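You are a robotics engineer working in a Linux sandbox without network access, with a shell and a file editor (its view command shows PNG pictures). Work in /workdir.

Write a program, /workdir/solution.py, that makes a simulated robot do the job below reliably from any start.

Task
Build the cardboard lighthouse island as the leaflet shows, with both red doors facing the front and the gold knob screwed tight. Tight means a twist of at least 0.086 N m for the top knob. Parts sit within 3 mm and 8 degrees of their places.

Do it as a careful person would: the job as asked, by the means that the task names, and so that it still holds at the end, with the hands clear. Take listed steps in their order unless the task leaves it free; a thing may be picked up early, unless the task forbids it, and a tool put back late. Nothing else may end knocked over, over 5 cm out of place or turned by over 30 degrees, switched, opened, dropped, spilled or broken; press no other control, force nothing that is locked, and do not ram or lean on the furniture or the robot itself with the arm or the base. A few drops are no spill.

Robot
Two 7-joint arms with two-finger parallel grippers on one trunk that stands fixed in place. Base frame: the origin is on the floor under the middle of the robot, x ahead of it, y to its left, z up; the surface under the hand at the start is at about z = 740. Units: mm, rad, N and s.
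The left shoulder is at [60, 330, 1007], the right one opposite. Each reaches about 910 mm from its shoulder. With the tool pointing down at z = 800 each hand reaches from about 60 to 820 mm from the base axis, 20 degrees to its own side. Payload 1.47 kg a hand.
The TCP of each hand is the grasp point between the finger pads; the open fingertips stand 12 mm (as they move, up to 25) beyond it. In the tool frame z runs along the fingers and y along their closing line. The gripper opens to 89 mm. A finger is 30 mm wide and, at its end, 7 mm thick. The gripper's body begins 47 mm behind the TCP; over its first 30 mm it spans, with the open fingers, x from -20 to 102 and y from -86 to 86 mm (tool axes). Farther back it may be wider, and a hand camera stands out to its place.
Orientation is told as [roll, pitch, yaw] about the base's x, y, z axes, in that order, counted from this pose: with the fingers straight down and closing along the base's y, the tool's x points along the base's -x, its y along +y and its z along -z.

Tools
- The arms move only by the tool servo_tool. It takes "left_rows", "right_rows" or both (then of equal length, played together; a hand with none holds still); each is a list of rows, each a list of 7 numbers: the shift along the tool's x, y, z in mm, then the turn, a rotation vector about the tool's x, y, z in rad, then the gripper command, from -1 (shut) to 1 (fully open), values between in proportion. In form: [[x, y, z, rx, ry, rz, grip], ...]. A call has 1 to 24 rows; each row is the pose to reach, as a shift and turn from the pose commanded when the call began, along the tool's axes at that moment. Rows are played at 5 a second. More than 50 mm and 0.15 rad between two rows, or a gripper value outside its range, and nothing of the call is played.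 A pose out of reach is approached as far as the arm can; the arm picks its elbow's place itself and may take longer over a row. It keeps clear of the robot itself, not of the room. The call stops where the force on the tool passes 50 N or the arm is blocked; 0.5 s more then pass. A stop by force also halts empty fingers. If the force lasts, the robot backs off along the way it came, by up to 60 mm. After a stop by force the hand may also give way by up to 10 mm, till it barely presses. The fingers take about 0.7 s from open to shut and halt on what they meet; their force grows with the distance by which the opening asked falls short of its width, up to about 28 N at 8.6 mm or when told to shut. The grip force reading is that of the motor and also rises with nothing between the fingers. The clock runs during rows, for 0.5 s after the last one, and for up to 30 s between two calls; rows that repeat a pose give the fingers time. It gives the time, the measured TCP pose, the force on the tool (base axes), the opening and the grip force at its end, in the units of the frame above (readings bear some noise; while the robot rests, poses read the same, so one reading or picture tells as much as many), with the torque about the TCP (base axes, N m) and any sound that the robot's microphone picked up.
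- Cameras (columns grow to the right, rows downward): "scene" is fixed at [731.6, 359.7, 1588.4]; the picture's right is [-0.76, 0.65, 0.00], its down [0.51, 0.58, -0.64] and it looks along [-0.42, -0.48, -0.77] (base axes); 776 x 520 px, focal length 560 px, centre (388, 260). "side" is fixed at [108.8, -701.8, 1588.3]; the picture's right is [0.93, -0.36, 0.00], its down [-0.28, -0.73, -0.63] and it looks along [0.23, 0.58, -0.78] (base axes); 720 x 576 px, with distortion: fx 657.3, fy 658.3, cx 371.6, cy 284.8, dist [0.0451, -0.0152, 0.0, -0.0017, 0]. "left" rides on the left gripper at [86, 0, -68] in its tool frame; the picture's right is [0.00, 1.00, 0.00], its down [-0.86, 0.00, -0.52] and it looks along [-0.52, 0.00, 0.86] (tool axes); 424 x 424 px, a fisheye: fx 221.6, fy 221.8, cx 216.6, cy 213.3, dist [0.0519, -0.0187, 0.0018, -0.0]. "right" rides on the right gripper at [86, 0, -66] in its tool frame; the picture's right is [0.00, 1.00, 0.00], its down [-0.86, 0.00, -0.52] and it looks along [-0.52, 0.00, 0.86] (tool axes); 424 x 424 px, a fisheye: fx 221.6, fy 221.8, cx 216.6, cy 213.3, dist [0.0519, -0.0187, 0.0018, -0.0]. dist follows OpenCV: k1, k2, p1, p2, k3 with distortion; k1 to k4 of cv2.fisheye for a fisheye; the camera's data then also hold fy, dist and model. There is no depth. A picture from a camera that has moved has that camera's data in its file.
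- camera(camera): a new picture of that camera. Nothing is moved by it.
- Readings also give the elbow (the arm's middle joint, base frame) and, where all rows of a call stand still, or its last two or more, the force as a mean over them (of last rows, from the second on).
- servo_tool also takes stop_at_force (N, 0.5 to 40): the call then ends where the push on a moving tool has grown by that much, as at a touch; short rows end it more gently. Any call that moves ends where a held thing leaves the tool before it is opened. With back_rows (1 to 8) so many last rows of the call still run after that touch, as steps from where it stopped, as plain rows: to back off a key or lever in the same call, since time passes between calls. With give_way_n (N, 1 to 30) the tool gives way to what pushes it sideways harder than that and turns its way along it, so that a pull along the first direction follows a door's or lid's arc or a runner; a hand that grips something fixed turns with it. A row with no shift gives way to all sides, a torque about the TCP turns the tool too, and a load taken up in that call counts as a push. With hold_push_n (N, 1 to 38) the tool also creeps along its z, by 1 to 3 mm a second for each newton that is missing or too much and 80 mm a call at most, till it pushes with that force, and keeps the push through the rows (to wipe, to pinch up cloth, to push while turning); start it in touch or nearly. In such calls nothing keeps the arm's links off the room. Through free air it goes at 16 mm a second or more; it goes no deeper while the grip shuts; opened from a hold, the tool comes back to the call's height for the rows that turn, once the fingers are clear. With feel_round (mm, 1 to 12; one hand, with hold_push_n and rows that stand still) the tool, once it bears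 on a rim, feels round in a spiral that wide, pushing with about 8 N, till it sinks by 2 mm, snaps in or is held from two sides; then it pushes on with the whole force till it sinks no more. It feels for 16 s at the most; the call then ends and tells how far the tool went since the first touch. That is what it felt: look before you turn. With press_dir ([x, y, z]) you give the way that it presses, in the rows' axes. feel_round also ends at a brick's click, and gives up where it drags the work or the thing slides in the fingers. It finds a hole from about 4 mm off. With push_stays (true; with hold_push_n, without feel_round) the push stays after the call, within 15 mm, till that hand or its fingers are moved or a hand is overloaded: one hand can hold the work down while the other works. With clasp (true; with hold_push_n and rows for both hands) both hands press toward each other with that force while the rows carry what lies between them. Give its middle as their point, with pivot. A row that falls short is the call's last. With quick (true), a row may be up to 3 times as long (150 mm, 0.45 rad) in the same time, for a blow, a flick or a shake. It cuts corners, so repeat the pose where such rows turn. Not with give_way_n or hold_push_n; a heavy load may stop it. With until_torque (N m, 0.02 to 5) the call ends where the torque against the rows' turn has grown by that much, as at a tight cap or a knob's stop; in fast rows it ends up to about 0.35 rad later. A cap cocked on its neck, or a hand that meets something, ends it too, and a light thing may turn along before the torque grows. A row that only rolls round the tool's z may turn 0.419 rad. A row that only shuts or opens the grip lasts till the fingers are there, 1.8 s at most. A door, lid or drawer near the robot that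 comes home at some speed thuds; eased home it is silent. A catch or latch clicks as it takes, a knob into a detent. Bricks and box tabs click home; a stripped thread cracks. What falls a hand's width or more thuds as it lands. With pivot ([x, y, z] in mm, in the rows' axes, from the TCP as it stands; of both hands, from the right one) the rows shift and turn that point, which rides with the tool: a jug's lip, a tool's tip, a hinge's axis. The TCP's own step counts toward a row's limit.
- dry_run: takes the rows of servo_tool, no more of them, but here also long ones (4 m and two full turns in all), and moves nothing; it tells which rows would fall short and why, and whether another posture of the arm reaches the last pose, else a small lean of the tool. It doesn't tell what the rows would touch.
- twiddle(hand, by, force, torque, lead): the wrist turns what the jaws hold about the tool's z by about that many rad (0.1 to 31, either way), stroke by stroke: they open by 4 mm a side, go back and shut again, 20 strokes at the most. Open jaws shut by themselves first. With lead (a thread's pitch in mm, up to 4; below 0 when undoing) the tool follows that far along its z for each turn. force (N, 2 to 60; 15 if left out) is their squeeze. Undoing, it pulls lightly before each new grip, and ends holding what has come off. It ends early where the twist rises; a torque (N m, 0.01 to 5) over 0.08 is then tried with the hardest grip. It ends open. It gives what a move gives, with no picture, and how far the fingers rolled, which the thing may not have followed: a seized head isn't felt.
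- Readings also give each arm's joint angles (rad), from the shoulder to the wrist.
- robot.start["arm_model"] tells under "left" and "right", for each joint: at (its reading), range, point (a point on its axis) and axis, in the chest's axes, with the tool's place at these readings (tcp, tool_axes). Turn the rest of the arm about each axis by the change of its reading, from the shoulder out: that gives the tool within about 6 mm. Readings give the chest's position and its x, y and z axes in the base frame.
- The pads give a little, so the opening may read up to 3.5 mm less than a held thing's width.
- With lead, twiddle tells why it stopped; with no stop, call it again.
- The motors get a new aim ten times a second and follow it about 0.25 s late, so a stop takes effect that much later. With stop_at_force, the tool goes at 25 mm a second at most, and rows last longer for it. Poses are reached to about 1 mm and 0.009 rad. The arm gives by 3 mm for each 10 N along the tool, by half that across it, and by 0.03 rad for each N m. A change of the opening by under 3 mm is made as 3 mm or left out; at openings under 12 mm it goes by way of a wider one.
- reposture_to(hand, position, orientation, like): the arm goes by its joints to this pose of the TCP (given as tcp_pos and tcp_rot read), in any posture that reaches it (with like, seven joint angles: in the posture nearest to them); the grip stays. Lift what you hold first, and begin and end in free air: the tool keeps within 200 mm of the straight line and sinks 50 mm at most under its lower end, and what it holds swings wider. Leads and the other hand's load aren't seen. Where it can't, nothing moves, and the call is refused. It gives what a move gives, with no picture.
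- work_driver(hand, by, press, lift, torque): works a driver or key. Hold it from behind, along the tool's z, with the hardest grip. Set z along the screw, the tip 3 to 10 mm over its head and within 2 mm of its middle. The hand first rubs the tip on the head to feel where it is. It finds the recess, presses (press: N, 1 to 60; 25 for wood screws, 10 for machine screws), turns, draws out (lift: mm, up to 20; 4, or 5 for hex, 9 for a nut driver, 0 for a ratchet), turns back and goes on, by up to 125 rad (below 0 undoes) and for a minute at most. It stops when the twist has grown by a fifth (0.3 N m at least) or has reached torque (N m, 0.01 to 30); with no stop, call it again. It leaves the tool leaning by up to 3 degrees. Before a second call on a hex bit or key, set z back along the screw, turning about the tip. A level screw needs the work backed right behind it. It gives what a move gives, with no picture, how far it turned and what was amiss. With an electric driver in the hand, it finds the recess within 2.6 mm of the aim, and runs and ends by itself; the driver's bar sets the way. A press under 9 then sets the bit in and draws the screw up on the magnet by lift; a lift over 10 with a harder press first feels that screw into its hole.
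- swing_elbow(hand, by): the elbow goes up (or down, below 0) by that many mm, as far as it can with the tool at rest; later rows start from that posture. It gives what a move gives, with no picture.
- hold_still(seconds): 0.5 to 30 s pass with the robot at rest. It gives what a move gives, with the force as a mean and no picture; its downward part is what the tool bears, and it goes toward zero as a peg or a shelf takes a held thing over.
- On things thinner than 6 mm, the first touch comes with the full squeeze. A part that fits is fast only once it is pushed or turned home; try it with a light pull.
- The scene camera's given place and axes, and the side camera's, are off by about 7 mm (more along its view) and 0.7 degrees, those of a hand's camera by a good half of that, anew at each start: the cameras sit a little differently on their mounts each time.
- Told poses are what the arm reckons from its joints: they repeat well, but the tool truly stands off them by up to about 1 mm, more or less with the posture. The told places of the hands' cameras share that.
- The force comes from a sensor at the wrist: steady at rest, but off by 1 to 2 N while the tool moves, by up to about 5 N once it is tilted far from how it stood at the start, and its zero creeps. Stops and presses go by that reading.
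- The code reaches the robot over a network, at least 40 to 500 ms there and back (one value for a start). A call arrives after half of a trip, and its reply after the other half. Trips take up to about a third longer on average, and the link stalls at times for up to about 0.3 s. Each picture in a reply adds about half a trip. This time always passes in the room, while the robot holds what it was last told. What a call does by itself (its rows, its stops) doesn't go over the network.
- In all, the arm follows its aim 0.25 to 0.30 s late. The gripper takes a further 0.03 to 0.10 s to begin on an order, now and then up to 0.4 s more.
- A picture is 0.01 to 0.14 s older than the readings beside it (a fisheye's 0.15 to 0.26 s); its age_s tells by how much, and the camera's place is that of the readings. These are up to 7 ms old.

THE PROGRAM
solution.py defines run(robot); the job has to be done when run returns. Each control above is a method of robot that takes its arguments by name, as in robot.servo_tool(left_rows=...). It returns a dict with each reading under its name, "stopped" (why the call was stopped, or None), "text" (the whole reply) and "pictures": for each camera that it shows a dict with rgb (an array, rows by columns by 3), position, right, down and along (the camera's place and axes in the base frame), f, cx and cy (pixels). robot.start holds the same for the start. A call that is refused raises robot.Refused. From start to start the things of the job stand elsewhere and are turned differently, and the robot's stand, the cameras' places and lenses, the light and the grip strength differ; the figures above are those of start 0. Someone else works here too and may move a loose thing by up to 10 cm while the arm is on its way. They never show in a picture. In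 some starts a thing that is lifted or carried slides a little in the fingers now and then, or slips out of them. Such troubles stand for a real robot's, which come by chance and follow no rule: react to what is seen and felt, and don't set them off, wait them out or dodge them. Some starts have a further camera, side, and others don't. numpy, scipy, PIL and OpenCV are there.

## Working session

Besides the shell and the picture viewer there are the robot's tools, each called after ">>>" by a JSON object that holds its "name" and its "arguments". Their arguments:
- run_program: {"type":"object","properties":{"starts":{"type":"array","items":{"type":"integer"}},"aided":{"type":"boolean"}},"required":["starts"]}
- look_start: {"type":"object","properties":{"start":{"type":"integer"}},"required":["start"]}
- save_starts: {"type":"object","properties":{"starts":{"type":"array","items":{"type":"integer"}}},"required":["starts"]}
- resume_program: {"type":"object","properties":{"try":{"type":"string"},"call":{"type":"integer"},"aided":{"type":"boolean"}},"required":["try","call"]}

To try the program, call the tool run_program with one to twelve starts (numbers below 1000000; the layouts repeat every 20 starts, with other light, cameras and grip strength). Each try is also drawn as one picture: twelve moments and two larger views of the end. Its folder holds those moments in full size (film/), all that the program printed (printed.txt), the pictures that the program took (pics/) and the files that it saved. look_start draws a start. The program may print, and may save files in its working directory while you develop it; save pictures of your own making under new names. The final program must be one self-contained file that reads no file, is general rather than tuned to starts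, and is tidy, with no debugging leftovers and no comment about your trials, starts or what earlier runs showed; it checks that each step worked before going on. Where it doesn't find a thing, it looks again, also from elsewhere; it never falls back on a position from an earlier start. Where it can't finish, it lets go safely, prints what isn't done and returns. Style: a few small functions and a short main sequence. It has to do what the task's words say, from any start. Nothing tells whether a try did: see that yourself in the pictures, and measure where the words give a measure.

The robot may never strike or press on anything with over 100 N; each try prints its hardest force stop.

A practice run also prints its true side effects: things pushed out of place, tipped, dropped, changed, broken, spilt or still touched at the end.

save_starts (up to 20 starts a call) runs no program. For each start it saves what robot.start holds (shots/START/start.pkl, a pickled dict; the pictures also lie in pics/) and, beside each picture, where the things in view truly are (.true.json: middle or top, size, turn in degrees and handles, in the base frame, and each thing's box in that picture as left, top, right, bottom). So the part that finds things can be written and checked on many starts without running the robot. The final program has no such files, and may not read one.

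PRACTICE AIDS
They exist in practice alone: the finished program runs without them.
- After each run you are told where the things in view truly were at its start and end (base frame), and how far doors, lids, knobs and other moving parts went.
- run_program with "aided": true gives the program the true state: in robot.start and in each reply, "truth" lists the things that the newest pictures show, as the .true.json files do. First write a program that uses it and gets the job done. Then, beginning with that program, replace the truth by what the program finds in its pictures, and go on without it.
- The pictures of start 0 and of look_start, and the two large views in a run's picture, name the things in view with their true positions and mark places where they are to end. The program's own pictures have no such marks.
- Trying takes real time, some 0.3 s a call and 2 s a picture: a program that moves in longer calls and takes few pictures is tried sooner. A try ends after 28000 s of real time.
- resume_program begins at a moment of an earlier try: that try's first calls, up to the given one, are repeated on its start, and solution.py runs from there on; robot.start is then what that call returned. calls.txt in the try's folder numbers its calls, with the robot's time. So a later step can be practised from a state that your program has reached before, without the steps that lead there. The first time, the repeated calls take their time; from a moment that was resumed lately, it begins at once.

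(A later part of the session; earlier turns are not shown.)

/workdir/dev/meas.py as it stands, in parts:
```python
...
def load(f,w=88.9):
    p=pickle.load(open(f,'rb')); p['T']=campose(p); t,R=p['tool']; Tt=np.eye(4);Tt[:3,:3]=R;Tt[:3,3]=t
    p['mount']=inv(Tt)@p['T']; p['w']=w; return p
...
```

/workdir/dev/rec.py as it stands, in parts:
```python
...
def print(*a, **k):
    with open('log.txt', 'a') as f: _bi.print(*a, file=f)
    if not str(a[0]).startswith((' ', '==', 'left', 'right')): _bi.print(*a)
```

```bash
cd /workdir; tail -60 runs/037_start113/log.txt; ls runs/037_start113; tail -30 runs/037_start113/calls.txt | cut -c1-220
```

```text
      grip 6 6.0 21.9 [0.2, 0.1, 0.0]
      weight 0.0
      held 0.70/0.70 [-0.2  0.3 -0.1 -0.3  0.2  0. ] 6.0
      board 0.80 n 719 [ 0.57 -0.06  0.34] [3.6  3.91 0.18]
      push left -1.4 lowest -1.0 meets 15.6 [-0.19  0.02] [0.2, -0.1, 0.1]
      board 0.79 n 750 [-0.34  0.29  0.3 ] [ 2.68  1.96 -3.03]
      seated 0.00 [-0.34 -0.06  1.67] [-0.09 -0.11  0.57]
      board 0.75 n 1284 [-0.82  0.09  0.54] [1.51 1.04 0.7 ]
      seated 0.57 [-0.98  0.7  -1.1 ] [3.81 1.44 2.14]
== cottage roof 399 1029
      again cottage roof 0.59>0.68 [ 0.51 -0.22 -0.14]
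   plan None right cost 1.9 match 0.68 lean 8 wound 103 [10. -0. 27.] [ 384.7 -474.1  753.6] tilt 13
      grip 42 41.1 8.7 [0.2, 0.0, 0.3]
      held 0.73/0.73 [-0.1  0.3 -0.  -0.3 -0.1  0.3] 41.1
      board 0.74 n 863 [ 0.56 -0.63  0.43] [-0.43  0.69  0.61]
      push left -0.8 lowest -1.0 meets 27.6 [-0.08 -0.37] [-1.4, -0.3, 4.1]
      board 0.73 n 1125 [-0.08 -0.35  0.31] [-0.81  0.24 -2.26]
      seated 0.58 [ 0.11 -0.24 -0.05] [ 0.47 -0.17  0.09]
== fir tree 417 1071
      again fir tree 0.64>0.63 [ 0.71 -0.33  0.  ]
   plan hand_over right cost 8.9 match 0.63 lean 52 wound 224 [-1.  0. 26.] [ 601.9 -219.9  763.9] tilt 114
      grip 6 6.0 22.4 [0.5, -0.1, -0.2]
   DROP fir tree [ 442.65 -114.01  979.96] board [ 466.94 -103.02  748.87] None
Trouble with the fir tree: the fir tree slipped out.
Trouble with the fir tree: the right hand didn't arrive (out of reach).
Trouble with the fir tree: the right hand didn't arrive (out of reach).
Trouble with the fir tree: the right hand didn't arrive (out of reach).
Trouble with the fir tree: the right hand didn't arrive (out of reach).
Trouble with the fir tree: the right hand didn't arrive (out of reach).
Trouble with the fir tree: the right hand didn't arrive (out of reach).
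Trouble with the fir tree: the right hand didn't arrive (out of reach).
Trouble with the fir tree: the right hand didn't arrive (out of reach).
Trouble with the fir tree: the right hand didn't arrive (out of reach).
Trouble with the fir tree: the right hand didn't arrive (out of reach).
Trouble with the fir tree: the right hand didn't arrive (out of reach).
Trouble with the fir tree: the right hand didn't arrive (out of reach).
Trouble with the fir tree: the right hand didn't arrive (out of reach).
Trouble with the fir tree: the right hand didn't arrive (out of reach).
Trouble with the fir tree: the right hand didn't arrive (out of reach).
eep_load=attempt % 2 == 1 and not isinstance(trouble, Misheld))
    ~~~~~~~~~~~^^^^^^^^^^^^^^^^^^^^^^^^^^^^^^^^^^^^^^^^^^^^^^^^^^^^^^^^^^^^^^^^^^^^^^^^
  File "solution.py", line 1804, in clear_hands
    table.park(hand)
    ~~~~~~~~~~^^^^^^
  File "solution.py", line 1275, in park
    self.reach(hand, hand.rest)
    ~~~~~~~~~~^^^^^^^^^^^^^^^^^
  File "solution.py", line 1921, in _dropping
    return _reach(self, hand, goal)
  File "solution.py", line 1268, in reach
    hand.move(*self.way(hand, self.aloft(hand, hand.pose)))
    ~~~~~~~~~^^^^^^^^^^^^^^^^^^^^^^^^^^^^^^^^^^^^^^^^^^^^^^
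  File "solution.py", line 918, in move
    self.arrive(waypoints[-1])
    ~~~~~~~~~~~^^^^^^^^^^^^^^^
  File "solution.py", line 914, in arrive
    raise Trouble(f"the {self.name} hand didn't arrive ({self.reply['stopped'] or 'out of reach'})")
<run_path>.Trouble: the right hand didn't arrive (out of reach)

Stopping: the right hand didn't arrive (out of reach). Not done: fir tree, fir tree, chimney pot, chimney pot
calls.txt
film
film.png
log.txt
pics
printed.txt
rec.pkl
solution.py
state_10.pkl
state_11.pkl
state_12.pkl
state_13.pkl
state_14.pkl
state_15.pkl
state_16.pkl
state_17.pkl
state_18.pkl
state_19.pkl
state_20.pkl
state_4.pkl
state_5.pkl
state_6.pkl
state_7.pkl
state_8.pkl
state_9.pkl
states.txt
416 1070.6 s servo_tool
417 1070.8 s camera
418 1082.0 s servo_tool
419 1085.9 s reposture_to
420 1088.5 s servo_tool
421 1088.8 s camera
422 1092.8 s servo_tool
423 1093.0 s camera
424 1103.8 s servo_tool
425 1105.7 s servo_tool
426 1107.1 s servo_tool
427 1108.9 s servo_tool
428 1115.8 s servo_tool
429 1117.2 s servo_tool
430 1118.3 s servo_tool
431 1119.3 s servo_tool
432 1120.3 s servo_tool
433 1121.3 s servo_tool
434 1122.4 s servo_tool
435 1123.4 s servo_tool
436 1124.4 s servo_tool
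437 1125.5 s servo_tool
438 1126.5 s servo_tool
439 1127.5 s servo_tool
440 1128.5 s servo_tool
441 1129.5 s servo_tool
442 1130.6 s servo_tool
443 1131.6 s servo_tool
444 1132.7 s servo_tool
445 1133.7 s servo_tool
```

```bash
cd /workdir/dev; cat dv.py | head -60; python3 - <<'E'
import pickle
f=open('/workdir/runs/037_start113/rec.pkl','rb')
L=[]
while True:
    try: r=pickle.load(f)
    except EOFError: break
    if isinstance(r[2],dict): r[2].pop('pictures',None)
    L.append(r)
for i in range(424,433):
    k,kw,rep=L[i]
    print(i,k,[ (a,len(b) if hasattr(b,'__len__') else b) for a,b in kw.items()])
    if isinstance(rep,dict):
        print('   ',rep['right_tcp_pos'],rep['right_tcp_rot'],rep['right_joint angles'],rep['stopped'])
        if i>=428: print(rep['text'][:700])
E
```

```text
# dev helpers
import sys,pickle,json,glob,time; sys.path.insert(0,'/workdir/dev')
from sol import *
np.set_printoptions(precision=2,suppress=True,linewidth=190)
Step.__new__.__defaults__ = (0, 0)
def truth(s):
    out={}
    for f in glob.glob(f'/workdir/shots/{s%20}/pics/*.true.json'):
        for t in json.load(open(f))['things']: out[(t['name'],tuple(t['centre']))]=t
    return list(out.values())
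SURV={0:'010',10:'010',12:'010',1:'011',3:'011',4:'011',11:'012',14:'012',19:'012'}
def survey(s):
    import os
    c=f'/tmp/surv{s}.pkl'
    if not os.path.exists(c):
        d=pickle.load(open(f'/workdir/runs/{SURV[s]}_start{s}/survey.pkl','rb')); o=[]
        for n,(board,l) in d.items():
            mount=l[0][2]
            if SURV[s]=='010': mount=up(board[2,3]-749)@mount; board=up(749-board[2,3])@board
            views=[View(p,t,mount,OPEN) for p,t,_ in l]
            pl=lambda x:[inv(v.tool@mount@frame(x[:3],x[3:6]))@board@frame(x[6:9],x[9:]) for v in views]
            x,sup=fit([(v,BASE,()) for v in views],pl,[3,3,3,.01,.01,.01,3,3,.1 if SURV[s]=='010' else 3,.001,.001,.02],(4,3,2,1.5,1.5))
            mount=mount@frame(x[:3],x[3:6]); board=board@frame(x[6:9],x[9:]); print(s,n,board[:3,3],turn_of(board)*1000,round(sup.mean(),2))
            o+=[(p,t,mount) for p,t,_ in l]
        pickle.dump((board,o),open(c,'wb'))
    board,o=pickle.load(open(c,'rb'))
    return board,[View(p,t,m,OPEN) for p,t,m in o]
def records(run):
    f=open(f'/workdir/runs/{run}/rec.pkl','rb'); o=[]
    while True:
        try: o.append(pickle.load(f))
        except EOFError: return o
def overlay(view,items,z=3,centre=None,size=120):
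    im=cv2.resize(view.rgb.clip(0,255).astype(np.uint8)[:,:,::-1],None,fx=z,fy=z,interpolation=cv2.INTER_CUBIC)
    for sh,T in items:
        pts,_=sh.outline(apply(inv(T),view.camera[:3,3]),max(1.2,norm(T[:3,3]-view.camera[:3,3])/90))
        for u in (view.pixels(apply(T,pts))+.5)*z-.5: cv2.circle(im,tuple(np.round(u).astype(int)),1 if z>3 else 0,(255,0,255),-1)
    if centre is not None:
        c=np.clip(view.pixels(np.array([centre]))[0].astype(int),size//2,424-size//2)*z; h=size*z//2; im=im[c[1]-h:c[1]+h,c[0]-h:c[0]+h]
    return im
def sheet(f,ims,n):
    ims=list(ims)
    while len(ims)%n: ims.append(ims[0]*0)
    cv2.imwrite(f,np.vstack([np.hstack(ims[i:i+n]) for i in range(0,len(ims),n)]))
def state(path):
    n,t,more=pickle.load(open('/workdir/runs/'+path,'rb'))
    for x in t.loose+[m for m in more if isinstance(m,Thing)]: x.part=PARTS[x.name]
    t.steps=leaflet_steps()[-len(t.steps):]; t.done=leaflet_steps()[:-len(t.steps)]
    for h in t.hands: h.shunned=[]
    return (t,*more)
def run_views(run,table,off=0):
    """(call, hand, View) of each picture of a run"""
    R=[r for r in records(run) if not isinstance(r[2],str)]; op={'left':OPEN,'right':OPEN}; out=[]
    for i,(k,kw,rep) in enumerate(R):
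        if k=='camera':
            if kw['camera'] not in op: continue
            h=table.hands[kw['camera']=='right']; p=rep['pictures'][h.name]
            out.append((i+off,h.name,View(p,camera_frame(p)@inv(h.told_mount),h.mount,op[h.name],getattr(h,"tan",None))))
        elif 'left_grip_width' in rep: op={n:rep[n+'_grip_width'] for n in op}
    return out
424 servo_tool [('right_rows', 10)]
    [599.8, -251.5, 812.8] [-0.7, 0.626, 2.302] [0.087, 0.51, 0.086, 2.517, 0.08, -0.789, 0.663] None
425 servo_tool [('right_rows', 4), ('stop_at_force', 5)]
    [604.9, -240.9, 793.9] [-0.7, 0.616, 2.304] [0.11, 0.585, 0.091, 2.47, 0.103, -0.812, 0.661] None
426 servo_tool [('right_rows', 2)]
    [604.7, -240.6, 792.8] [-0.7, 0.616, 2.304] [0.11, 0.588, 0.091, 2.47, 0.103, -0.813, 0.661] None
427 servo_tool [('right_rows', 5)]
    [600.4, -252.4, 813.8] [-0.7, 0.616, 2.304] [0.073, 0.503, 0.093, 2.517, 0.066, -0.775, 0.67] None
428 servo_tool [('right_rows', 11)]
    [442.7, -113.9, 980.0] [-0.731, -0.278, 2.383] [1.492, 0.723, -1.726, 2.314, -1.576, -1.414, 3.061] None
time_s: 1115.8
left_tcp_pos: [280.0, 430.1, 1090.0]
left_tcp_rot: [0.0, 0.002, -2.714]
left_ft_force: [-0.2, 0.2, 0.5]
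left_torque: [-0.01, -0.02, 0.01]
left_grip_width: 36.0
left_gripper_force: 0.1
left_joint angles: [-0.415, -0.805, -0.007, 2.342, -0.005, 1.6, 0.007]
left_elbow: [-99.9, 259.9, 1248.1]
right_tcp_pos: [442.7, -113.9, 980.0]
right_tcp_rot: [-0.731, -0.278, 2.383]
right_ft_force: [0.0, -0.4, 0.3]
right_torque: [0.0, 0.02, 0.01]
right_grip_width: 10.8
right_gripper_force: 0.1
right_joint angles: [1.492, 0.723, -1.726, 2.314, -1.576, -1.414, 3.061]
right_elbow: [126.0, -147.0, 1232.1]
right hand out of reach, approached as far as the arm can: row 10 (row 10: joint 7 at its end (
429 servo_tool [('right_rows', 2)]
    [442.7, -114.1, 979.8] [-0.731, -0.28, 2.383] [1.491, 0.721, -1.723, 2.316, -1.576, -1.414, 3.06] None
time_s: 1117.2
left_tcp_pos: [280.2, 430.1, 1090.0]
left_tcp_rot: [0.0, 0.002, -2.714]
left_ft_force: [-0.3, 0.1, 0.5]
left_mean force: [-0.21, 0.09, 0.54]
left_torque: [0.0, -0.03, 0.01]
left_grip_width: 36.0
left_gripper_force: 0.0
left_joint angles: [-0.415, -0.805, -0.007, 2.342, -0.005, 1.6, 0.007]
left_elbow: [-99.9, 259.9, 1248.1]
right_tcp_pos: [442.7, -114.1, 979.8]
right_tcp_rot: [-0.731, -0.28, 2.383]
right_ft_force: [0.4, -0.2, 0.1]
right_mean force: [0.27, -0.2, 0.03]
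right_torque: [0.01, 0.04, 0.04]
right_grip_width: 0.0
right_gripper_force: 18.8
right_joint angles: [1.491, 0.721, -1.723, 2.316, -1.576, -1.414, 3.06]
right_elbow: [127.1, -146.8, 1231.8]
right joints allow a tur
430 servo_tool [('right_rows', 6)]
    [442.2, -113.3, 982.2] [-0.733, -0.279, 2.391] [1.51, 0.642, -1.714, 2.307, -1.621, -1.347, 3.063] None
time_s: 1118.3
left_tcp_pos: [280.2, 430.1, 1090.1]
left_tcp_rot: [0.0, 0.002, -2.714]
left_ft_force: [-0.3, 0.2, 0.6]
left_torque: [-0.01, -0.03, 0.01]
left_grip_width: 36.0
left_gripper_force: 0.0
left_joint angles: [-0.415, -0.805, -0.007, 2.342, -0.005, 1.6, 0.007]
left_elbow: [-99.9, 259.9, 1248.1]
right_tcp_pos: [442.2, -113.3, 982.2]
right_tcp_rot: [-0.733, -0.279, 2.391]
right_ft_force: [0.3, -0.4, 0.2]
right_torque: [0.01, 0.04, 0.04]
right_grip_width: 0.0
right_gripper_force: 19.0
right_joint angles: [1.51, 0.642, -1.714, 2.307, -1.621, -1.347, 3.063]
right_elbow: [122.1, -164.0, 1246.2]
right hand out of reach, approached as far as the arm can: row 1 (row 1: joint 7 at its end (1 
431 servo_tool [('right_rows', 6)]
    [441.9, -113.5, 984.3] [-0.735, -0.272, 2.391] [1.52, 0.644, -1.726, 2.307, -1.623, -1.347, 3.063] None
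time_s: 1119.3
left_tcp_pos: [280.2, 430.1, 1090.0]
left_tcp_rot: [0.0, 0.002, -2.714]
left_ft_force: [-0.2, 0.1, 0.7]
left_torque: [-0.01, -0.02, 0.01]
left_grip_width: 36.0
left_gripper_force: 0.1
left_joint angles: [-0.415, -0.805, -0.007, 2.342, -0.005, 1.6, 0.007]
left_elbow: [-99.9, 259.9, 1248.1]
right_tcp_pos: [441.9, -113.5, 984.3]
right_tcp_rot: [-0.735, -0.272, 2.391]
right_ft_force: [0.3, -0.1, -0.2]
right_torque: [0.02, 0.03, 0.03]
right_grip_width: 0.0
right_gripper_force: 18.7
right_joint angles: [1.52, 0.644, -1.726, 2.307, -1.623, -1.347, 3.063]
right_elbow: [120.0, -164.0, 1246.0]
right hand out of reach, approached as far as the arm can: row 1 (row 1: joint 7 at its end (1
432 servo_tool [('right_rows', 6)]
    [441.5, -113.6, 987.4] [-0.735, -0.273, 2.402] [1.51, 0.674, -1.735, 2.3, -1.614, -1.386, 3.063] None
time_s: 1120.3
left_tcp_pos: [280.2, 430.1, 1090.0]
left_tcp_rot: [0.0, 0.002, -2.714]
left_ft_force: [-0.3, 0.0, 0.7]
left_torque: [0.01, -0.04, 0.01]
left_grip_width: 36.0
left_gripper_force: 0.0
left_joint angles: [-0.415, -0.805, -0.007, 2.342, -0.005, 1.6, 0.007]
left_elbow: [-99.9, 259.9, 1248.1]
right_tcp_pos: [441.5, -113.6, 987.4]
right_tcp_rot: [-0.735, -0.273, 2.402]
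right_ft_force: [0.3, -0.1, 0.1]
right_torque: [-0.01, 0.04, 0.03]
right_grip_width: 0.0
right_gripper_force: 18.8
right_joint angles: [1.51, 0.674, -1.735, 2.3, -1.614, -1.386, 3.063]
right_elbow: [122.2, -156.7, 1241.2]
right hand out of reach, approached as far as the arm can: row 1 (row 1: joint 7 at its end (1 is
```

```bash
cd /workdir/runs; for f in 03[2367]_start*/log.txt; do awk -v f=${f%/log.txt} '/^==/{on=($2=="fir")} on&&/^==/{printf "\n%s: ",f} on&&/seated/{printf "%s ",$2} on&&/Trouble/{printf "[%s] ",substr($0,28,30)}' $f; done | cut -c1-260
```

```text
032_start100: 0.46 
032_start100: 0.42 
032_start101: 0.42 
032_start101: 0.58 
032_start102: 0.40 
032_start102: 0.38 
032_start103: [the fir tree is no longer wher] 0.03 0.16 0.25 
032_start103: 0.06 0.39 
032_start104: 0.37 
032_start104: 0.38 
032_start105: 0.08 0.00 0.17 0.00 [the fir tree is not at its pla] 0.04 0.10 0.07 0.05 0.00 [the fir tree is not at its pla] 0.05 [the fir tree is nowhere to be ] 0.06 0.35 
032_start105: [the fir tree is nowhere to be ] 0.01 [the fir tree is nowhere to be ] 0.01 [the fir tree is nowhere to be ] 0.01 [the fir tree is nowhere to be ] 0.02 [the fir tree is nowhere to be ] 0.01 [the fir tree is nowhere to be ] 0.02 [the fir tree is n
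032_start106: 0.20 0.35 
032_start106: 0.33 
032_start107: 0.57 
032_start107: 0.46 
033_start108: 0.24 
033_start108: 0.42 
033_start109: 0.27 
033_start109: 0.33 
033_start110: [the fir tree is no longer wher] 0.03 0.39 
033_start110: 0.47 
033_start111: [the fir tree slipped out.] 0.01 0.47 
033_start111: 0.43 
033_start112: 0.34 
033_start112: [the fir tree slipped out.] 0.01 0.34 
033_start114: 0.62 
033_start114: 0.48 
033_start115: 0.00 0.47 
033_start115: 0.42 
036_start113: [the fir tree slipped out.] 0.02 0.36 
036_start113: [the fir tree had to be drawn i] 0.01 [the fir tree had to be drawn i] 0.02 [the fir tree had to be drawn i] 0.02 [the fir tree had to be drawn i] 0.02 [the fir tree had to be drawn i] 0.03 [the fir tree had to be drawn i] 0.03 [the fir tree had 
036_start120: [the fir tree cannot be set as ] 0.01 0.49 
036_start120: 0.54 
036_start124: 0.39 
036_start124: [the fir tree slipped out.] 0.02 0.44 
036_start136: 0.03 0.39 
036_start136: 0.39 
036_start138: 0.52 
036_start138: 0.32 
037_start113: [the fir tree slipped out.] [the right hand didn't arrive (] [the right hand didn't arrive (] [the right hand didn't arrive (] [the right hand didn't arrive (] [the right hand didn't arrive (] [the right hand didn't arrive (] [the right hand didn
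037_start120: 0.60 
037_start120: 0.60 
037_start122: 0.24 
037_start122: [the fir tree lies wrongly in t] 0.00 [the fir tree is no longer wher] 0.02 0.07 0.00 0.09 0.20 [the fir tree is not at its pla] 0.00 [the fir tree is nowhere to be ] 0.30 
037_start124: 0.31 
037_start124: 0.46 
037_start127: 0.39 
037_start127: [the fir tree slipped out.] 0.00 0.17 0.00 0.21 0.13 [the fir tree is not at its pla] 0.00 0.57 
037_start129: 0.51 
037_start129: [the fir tree slipped out.] 0.00 0.21 0.40 
037_start136: 0.05 0.40 
037_start136: [the fir tree slipped out.] 0.33 
037_start138: 0.47 
037_start138: 0.25 
```

```bash
cd /workdir/dev; cat src/40_find.py; cat src/20_kit.py
```

```text
# ---------------------------------------------------------------- finding parts

LEAST_MATCH, FAIR_MATCH, SURE_MATCH = 0.25, 0.4, 0.55


class Thing:
    """A part at a pose, with how well the pictures match it (0 to 1) and how much of them it explains."""

    def __init__(self, name, pose, match=1.0, evidence=0.0):
        self.name, self.part, self.pose, self.match, self.evidence = name, PARTS[name], pose, match, evidence

    @property
    def middle(self):
        return apply(self.pose, self.part.middle)

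    @property
    def tilted(self):
        return abs(self.pose[2, 2]) < np.cos(6 * DEG)

    @property
    def lies(self):
        """Whether the thing lies squarely on one of its sides."""
        return (self.part.sides @ self.pose[2, :3]).min() < 1e-9 - 1

    def covers(self, point, margin=8):
        """Whether a point lies within the thing's outline as seen from above."""
        return any(solid.top(self.pose, point, margin) > -np.inf for solid in self.part.coloured)


def best_views(views, points, screens, count=4):
    """The nearest views that show most of the points."""
    distances = [norm(view.camera[:3, 3] - points.mean(0)) for view in views]
    clear = [i for i in np.argsort(distances) if views[i].sees(points, screens).mean() > 0.7]
    return [views[i] for i in clear[:count] if distances[i] < 1.6 * distances[clear[0]]]


def colour_match(views, part, pose):
    """The share of a part's silhouettes that has its colour, less that of the bands round them."""
    hits, area, spill, band = sum(view.colour_counts(part, pose) for view in views)
    return hits / max(area, 1) - spill / max(band, 1)


def fit_silhouette(thing, views, sigma):
    """Moves a thing till its silhouette covers its colour best."""
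    def moved(x):
        return frame(thing.middle + x[:3] * sigma[:3], x[3:] * sigma[3:]) @ frame(-thing.middle) @ thing.pose

    best = optimize.minimize(lambda x: 0.004 * x @ x - colour_match(views, thing.part, moved(x)), np.zeros(6),
                             method='Nelder-Mead', options={'initial_simplex': np.eye(7, 6) - 0.15, 'maxfev': 160})
    return Thing(thing.name, moved(best.x))


def refit(thing, views, screens, sigma, reaches, pivot=None, least_colour=0):
    pivot = frame(thing.middle) if pivot is None else pivot
    pose, support = fit_pose(views, thing.part, thing.pose, sigma, reaches, screens, pivot)
    colour = np.sqrt(max(colour_match(views, thing.part, pose), least_colour))
    return Thing(thing.name, pose, colour * support.mean(), colour * (support - 0.33).sum())


def spots(views, screens, backdrops, table_height, plane, colours, quorum):
    """Colour and middle of each patch on a grid of points that a quorum of the views agree on.

    What is seen against one of the backdrops doesn't count."""
    def weight(view):
        rays = points - view.camera[:3, 3]
        behind = points + rays * (table_height - 1 - points[:, 2:]) / np.minimum(rays[:, 2:], -1)
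        return (view.sees(points, screens) & view.sees(behind, backdrops)) / norm(rays, axis=1) ** 4

    points, step = plane.reshape(-1, 3), norm((plane[0, 0] - plane[0, 1])[:2])
    weights = np.array([weight(view) for view in views])
    weights = (weights / (weights.sum(0) + 1e-13)).reshape(len(views), *plane.shape[:2])
    pixels = [view.pixels(plane) for view in views]
    for colour in colours:
        share = sum(w * sample(view.colours[colour], at) for view, w, at in zip(views, weights, pixels))
        depth = ndimage.gaussian_filter(ndimage.distance_transform_edt(ndimage.binary_fill_holes(share > quorum)), 1)
        peaks = (depth == ndimage.maximum_filter(depth, 30 // step)) & (depth * step > 3) & (depth * step < 36)
        for peak in map(tuple, np.argwhere(peaks)):
            core = (norm(plane - plane[peak], axis=-1) < 25) & (depth > 0.7 * depth[peak])
            if peaks[peak]:
                peaks[core] = False
                yield colour, plane[core].mean(0)


def resting(name, floor, spot, turn):
    """A part that is turned so and rests at a spot; floor gives the heights under points."""
    part, pose = PARTS[name], turn.copy()
    pose[:2, 3] = (spot - apply(turn, part.middle))[:2]
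    corners = apply(pose, np.vstack([part.corners, (part.corners + np.roll(part.corners, 9, 0)) / 2]))
    return Thing(name, up(np.max(floor(corners) - corners[:, 2])) @ pose)


def standing_guesses(name, floor, spot):
    """The ways a part may stand at a spot, level, in the holder or over an edge, with the doubt in height and tilt."""
    part, around = PARTS[name], ring(28, 0, count=16)
    uphill = unit((floor(spot + around) - floor(spot)) @ around)
    on_edge = floor(spot + 28 * uphill) > floor(spot - 6 * uphill) + 1
    for yaw in np.arange(0, 360 / part.turns, 30) * DEG:
        for raised in (0, HOLDER_BOTTOM, HOLDER_BOTTOM - HOLDER_TOP) if part.stem else (0,):
            level = resting(name, floor, spot, spin(yaw))
            level.pose[2, 3] = floor(spot) + raised
            yield level, (0.5, 0.03) if part.stem else (0.05, 0.003)
        for lean in (14 * DEG, 26 * DEG) if on_edge else ():
            yield resting(name, floor, spot, frame(turn=lean * np.cross(uphill, (0, 0, 1))) @ spin(yaw)), (1.5, 0.08)


def lying_guesses(name, floor, spot):
    """The ways in which a part may lie or stand on its head on level ground at a spot."""
    for side, yaw in itertools.product(PARTS[name].sides, range(0, 360, 20)):
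        yield resting(name, floor, spot, spin(yaw * DEG) @ frame(turn=turn_between(side, (0, 0, -1)))), (0, 0)


def leaning_guesses(name, floor, spot):
    """Rough ways in which a fallen part may lean on something at a spot."""
    part = PARTS[name]
    tilts = (35, 65, 90) if part.plain else (35, 65, 90, 115, 150)
    for yaw, tilt, roll in itertools.product(range(0, 360, 30), tilts, range(0, 360 // part.turns, 45)):
        turn = spin(yaw * DEG) @ frame(turn=(0, tilt * DEG, 0)) @ spin(roll * DEG)
        yield resting(name, floor, spot, turn), (3, 0.12)


def is_steady(thing, floor):
    """Whether a thing neither floats nor sinks in, and has its middle over where it touches the floor."""
    points = apply(thing.pose, thing.part.points)
    gap = (points[:, 2] - floor(points, -2)).min()
    touching = cv2.convexHull(np.float32(points[points[:, 2] - floor(points, 2) < gap + 2.5, :2]))
    return abs(gap) < 3 and cv2.pointPolygonTest(touching, thing.middle[:2].tolist(), True) > -2.5


def best_fit(views, screens, floor, guesses, count):
    """Fits so many of the guesses that cover their colour best; returns the best fit in a list, if there is one."""
    scored = [(colour_match(views, thing.part, thing.pose), thing, doubt) for thing, doubt in guesses]
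    fits = []
    for colour, thing, (height, tilt) in sorted(scored, key=lambda guess: -guess[0])[:count]:
        sigma = np.array([5, 5, height, tilt, tilt, 0.3])
        if colour > 0.15:
            fits.append(refit(fit_silhouette(thing, views, sigma), views, screens, sigma / 4, (3, 2, 1.5)))
        if colour > 0.25 and height < 2:
            fits.append(refit(thing, views, screens, sigma, (5, 4, 3, 2, 1.5)))
    for thing in fits:
        if tilt_of(thing.pose) > 10 * DEG:
            trust = 0.4 if not is_steady(thing, floor) else 0.85 if thing.lies else 0.7
            thing.evidence, thing.match = thing.evidence * trust, thing.match * min(trust + 0.3, 1)
    return sorted(fits, key=lambda thing: -thing.evidence)[:1]


def identify(views, screens, floor, spot, names, lost):
    """Fits of the named parts at a spot; if none of them stands there plainly, the lost ones may have fallen."""
    around = ring(15, spot[2], spot, 8)
    around[:, 2] = np.maximum(spot[2], floor(around) + 2)
    views, fits = best_views(views, around, screens), []
    best = functools.partial(best_fit, views, screens, floor)
    for name in names if views else ():
        fits += best(standing_guesses(name, floor, spot), 3)
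    fallen = [name for name in lost if name in names and views and all(thing.match < SURE_MATCH for thing in fits)]
    for name, guesses in itertools.product(fallen, (lying_guesses, leaning_guesses)):
        for rough in best(guesses(name, floor, spot), 3):
            if rough.match > 0.1:
                fits += [rough] + best(guesses(name, floor, rough.middle), max(24 // PARTS[name].turns, 8))
                fits += best(standing_guesses(name, floor, rough.middle), 3)
    return fits


def wall_redness(views, screens, part, poses, heights):
    """For each of a part's poses, how red its wall is at these heights where the door would be."""
    depth, half_width = part.door
    patch = [(-depth, y, z) for y in np.linspace(-half_width, half_width, 7) for z in heights]
    points, outward = np.array([apply(pose, patch) for pose in poses]), -np.array(poses)[:, :3, 0]
    red, weight = np.zeros(len(poses)), np.zeros(len(poses))
    for view in views:
        rays = view.camera[:3, 3] - points.mean(1)
        facing = (unit(rays) * outward).sum(1) * view.sees(points.mean(1), screens)
        share = (facing > 0.25) * facing / norm(rays, axis=1) ** 4
        tint = np.log(sample(view.rgb, view.pixels(points)) + 4).mean(1) @ (1, -1, 0) - view.tan[0]
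        red, weight = red + share * tint, weight + share
    return red / (weight + 1e-20)


def door_pose(thing, views, screens):
    """A thing's pose with the door on its -x side and reaching to its underside; None if no view shows the door."""
    part, redness = thing.part, functools.partial(wall_redness, views, screens, thing.part)
    turns = np.arange(0, 360, 2 if part.turns == ROUND else 180) * DEG
    red = redness([thing.pose @ spin(turn) for turn in turns], part.height / 2 + np.arange(-4, 4, 2))
    if red.max() < 0.12:
        return None
    near = (abs(wrap(turns - turns[red.argmax()])) < 0.5) * (red - 0.6 * red.max()).clip(0)
    pose = thing.pose @ spin(np.angle(near @ np.exp(1j * turns)))
    flipped = pose @ part.flip @ spin(np.pi)
    low, high = redness([pose, flipped], (2.5, 3.5))
    print('      red', round(red.max(), 2), round(low, 2), round(high, 2))  #LOG
    return flipped if high > low + 0.2 else pose


# ---------------------------------------------------------------- the kit
# A part's frame lies in the middle of its underside, z up, a door facing -x.
# The board's frame lies on the mat under the middle of the sea, x away from the front.

ROUND = 24


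class Part(Shape):
    """A loose part. Its shape is the same after each of so many turns about z and, if it is plain, upside down.

    grips are (bottom, top, yaw, width), a door is (distance from the axis, half its width), a stem a solid."""

    def __init__(self, colour, solids, holes, grips, turns=ROUND, door=None, stem=None):
        super().__init__(solids + ([stem] if stem else []), holes)
        self.colour, self.grips, self.turns, self.door, self.stem = colour, grips, turns, door, stem
        self.coloured, self.middle = solids, np.mean([s.middle for s in solids[:2]], 0)
        self.height, self.body = self.corners[:, 2].max(), np.vstack([s.corners for s in solids])
        self.plain, self.flip = len(solids) == 1 and not stem, up(self.height) @ DOWN

    def sides(self):
        """The outward normals of the different sides on which the part can lie when it has fallen."""
        hull, centre = Solid(self.corners), self.points.mean(0)
        feet = centre - hull.planes[:, :3] * (hull.planes @ np.append(centre, 1))[:, None]
        standing = (abs(hull.planes[:, 2]) > 0.99) & (self.plain | (hull.planes[:, 2] < 0))
        sides = hull.planes[(hull.depth(feet) > -0.1) & ~standing, :3]
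        azimuths = np.arctan2(sides[:, 1], sides[:, 0]) / DEG % (360 / self.turns)
        return sides[np.unique(np.c_[sides[:, 2] * 5, azimuths / 30].round(), axis=0, return_index=True)[1]]


def peg(diameter, bottom, top, at):
    tip = [(diameter * np.cos(a), top + diameter / 2 * (np.sin(a) - 1)) for a in (0, 0.6, 1.2)]
    return turned([(diameter, bottom)] + tip, at)


def tiers(steps, bottom=0):
    """Discs on top of each other from (diameter, top) pairs."""
    bottoms = [bottom] + [top for _, top in steps]
    return [disc(diameter, z, top) for (diameter, top), z in zip(steps, bottoms)]


def bored(colour, steps, bore=10.6):
    return Part(colour, tiers(steps), [(0, 0, steps[-1][1], bore)], [(0, steps[0][1], 0, steps[0][0])])


SEA, ISLAND, ROD_TOP, STUD_TOP, PEG_TOP = 20, 32, 194.5, 207, 84
ROD, BUOY_PEG, MOORING, PLOT = (30, 62), (-66, 95), (-58, -78), (52, -36)
COTTAGE_PEGS, BOAT_PEGS = [(52, -21), (52, -51)], [(-58, -62), (-58, -94)]
TREE_HOLES = [(-26, 18), (-6, -36)]
SHORE = [(84, 70), (58, 108), (10, 112), (-22, 92), (-44, 50), (-50, 12), (-36, -30), (-12, -66), (28, -92),
         (66, -88), (84, -60)]
MAT_GUESS, TABLE, HOLDER_BOTTOM, HOLDER_TOP = 749, -9, 6, 22

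MAT = Shape([box((-205, 355), (-360, 360), (TABLE, 0))])
BASE = Shape([box((-89.6, 89.6), (-124.5, 124.5), (3.3, SEA)), prism(SHORE, SEA, ISLAND),
              turned([(10, ISLAND), (10, 192), (6.5, ROD_TOP)], ROD), peg(6, ROD_TOP, STUD_TOP, ROD),
              peg(5.8, SEA, 47.5, BUOY_PEG)]
             + [peg(6, ISLAND, PEG_TOP, at) for at in COTTAGE_PEGS] + [peg(4.6, SEA, 32, at) for at in BOAT_PEGS],
             [(*at, ISLAND, 6.3) for at in TREE_HOLES])
HOLDER = Shape([box((90, 130), (-335, -175), (0, HOLDER_TOP))])
LEAFLET = Shape([Solid([(x, y, z) for y in (-210, 210) for x, z in ((152, 0), (305, 265), (325, 0))])])
CLUTTER = Shape(LEAFLET.solids + [box((-2000, -215), (-2000, 2000), (-50, TABLE))])

HULL = [(x * i, y * j) for x, y in ((0, 30), (9, 22), (13, 10)) for i in (1, -1) for j in (1, -1)]
FLAG = [(x, y, z) for x in (-1.7, 1.7) for y, z in ((-2, 24), (-32, 24), (-7, 68.5), (-2, 68.5))]
MAST = turned([(2, 0), (4.9, 1.3), (5.9, 3), (5.9, 69), (4.9, 70.7), (2, 72)])
ROOF = [box((-x, x), (-27, 27), zs) for x, zs in ((21, (0, 8)), (15, (8, 12)), (9, (12, 16)))]
PARTS = {
    'tower foot': Part('grey', [disc(58, 0, 20)], [(0, 0, 20, 10.6)],
                       [(0, 20, yaw, 58) for yaw in range(0, 360, 15)], door=(29, 6)),
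    'large white drum': bored('pale', [(53, 16)]),
    'large red drum': bored('red', [(49, 16)]),
    'middle white drum': bored('pale', [(45, 16)]),
    'middle red drum': bored('red', [(41, 16)]),
    'small white drum': bored('pale', [(37, 16)]),
    'small red drum': bored('red', [(33, 16)]),
    'gallery disc': bored('black', [(52, 12)]),
    'lantern drum': bored('yellow', [(30, 20)]),
    'tower roof': bored('red', [(42, 8), (32, 12), (22, 16)]),
    'gold knob': Part('gold', [disc(15.8, 0, 11.5), turned([(21, 11.5), (24.5, 13.7), (24.5, 22.8), (21.6, 25.5),
                                                            (12, 27.4)])], [], [(13, 23, 0, 24.5), (0, 8, 0, 15.8)]),
    'buoy': bored('yellow', [(24, 12), (16, 20)], 6.6),
    'boat': Part('orange', [prism(HULL, 0, 16)], [(0, y, 16, 5.8) for y in (-16, 0, 16)], [(0, 16, 90, 26)], 2),
    'cottage': Part('pale', [box((-17, 17), (-24, 24), (0, 24))], [(0, y, 24, 6.6) for y in (-15, 15)],
                    [(0, 24, 0, 48), (0, 24, 90, 34), (0, 24, 180, 48), (0, 24, 270, 34)], 2, door=(17, 5)),
    'sail': Part('cream', [Solid(FLAG)], [], [(50, 72, 90, 6), (50, 72, 270, 6)], 1, stem=MAST),
    'cottage roof': Part('orange', ROOF, [(0, y, 16, 6.6) for y in (-15, 15)], [(0, 16, 0, 54), (0, 8, 90, 42)], 2),
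    'fir tree': Part('fir', tiers([(32, 32), (25, 40), (18, 48), (10, 56)], 20), [], [(20, 32, 0, 32)],
                     stem=disc(5.9, 0, 20)),
    'chimney pot': bored('black', [(15, 16)], 6.6),
}


# Heights above its place: over stroke a part is clear of its peg or hole, at meets a near miss stops it,
# under caught it is surely on, and at rests it can go no lower.
Step = collections.namedtuple('Step', 'name place stroke meets caught rests')


def leaflet_steps():
    def step(name, at, z, entry, narrows=0.4, rests=0):
        meets = entry - z - narrows
        caught = 4 if PARTS[name].stem else max(meets - 4.5, (meets + rests) / 2)
        return Step(name, frame((*at, z)), entry - z, meets, caught, rests)

    steps, z = [], ISLAND
    for name in list(PARTS)[:10]:
        steps.append(step(name, ROD, z, STUD_TOP, narrows=STUD_TOP - ROD_TOP + 0.8))
        z += PARTS[name].height
    steps += [step('gold knob', ROD, z, STUD_TOP, rests=5.7), step('buoy', BUOY_PEG, SEA, 47.5),
              step('boat', MOORING, SEA, 32), step('cottage', PLOT, ISLAND, PEG_TOP),
              step('sail', MOORING, SEA, SEA + 16), step('cottage roof', PLOT, ISLAND + 24, PEG_TOP)]
    steps += [step('fir tree', at, SEA, ISLAND) for at in TREE_HOLES]
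    return steps + [step('chimney pot', at, ISLAND + 40, PEG_TOP) for at in COTTAGE_PEGS]


# ---------------------------------------------------------------- the hand (tool frame)

OPEN = 88.9


def fingertip(opening):
    """How far the fingertips stand beyond the TCP."""
    return np.interp(opening, [0, 22, 45, 67, OPEN], [24.4, 25.2, 23.8, 19.6, 12])


@functools.lru_cache(None)
def fingers(opening):
    gap, tip = opening / 2, fingertip(opening)
    knuckle = 54 + 0.42 * opening, -34 - 0.3 * opening
    link = [(gap, tip - 42), (gap + 14, tip - 40), knuckle, (knuckle[0], knuckle[1] - 14), (30, -70), (gap / 2, -47)]
    return [solid for s in (1, -1) for solid in (
        box((-15, 15), (s * gap, s * (gap + 7.8)), (tip - 12, tip)),
        box((-15, 15), (s * gap, s * (gap + 13.5)), (tip - 43, tip - 10)),
        Solid([(x, s * y, z) for x in (-14, 14) for y, z in link]))]


PALM = Solid([(x, y, z) for y in (-54, 54) for x, z in ((-24, -47), (32, -47), (38, -160), (-38, -160))])
CAMERA = Solid([(x, y, z) for y in (-17, 17) for x, z in ((70, -76), (99, -64), (112, -88), (35, -132), (32, -112))])
BEHIND_PALM = [box((-57, -30), (-19, 19), (-123, -80)), disc(100, -290, -150), CAMERA]
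BODY_POINTS = np.vstack([solid.surface(9) for solid in [PALM] + BEHIND_PALM]
                        + [grid((-24, 33), (-32, 33), -47, 4).reshape(-1, 3)])


@functools.lru_cache(None)
def hand_points(*openings):
    """Points all over the hand with its fingers at each of the openings."""
    return np.vstack([BODY_POINTS] + [solid.surface(6) for opening in openings for solid in fingers(opening)])
```

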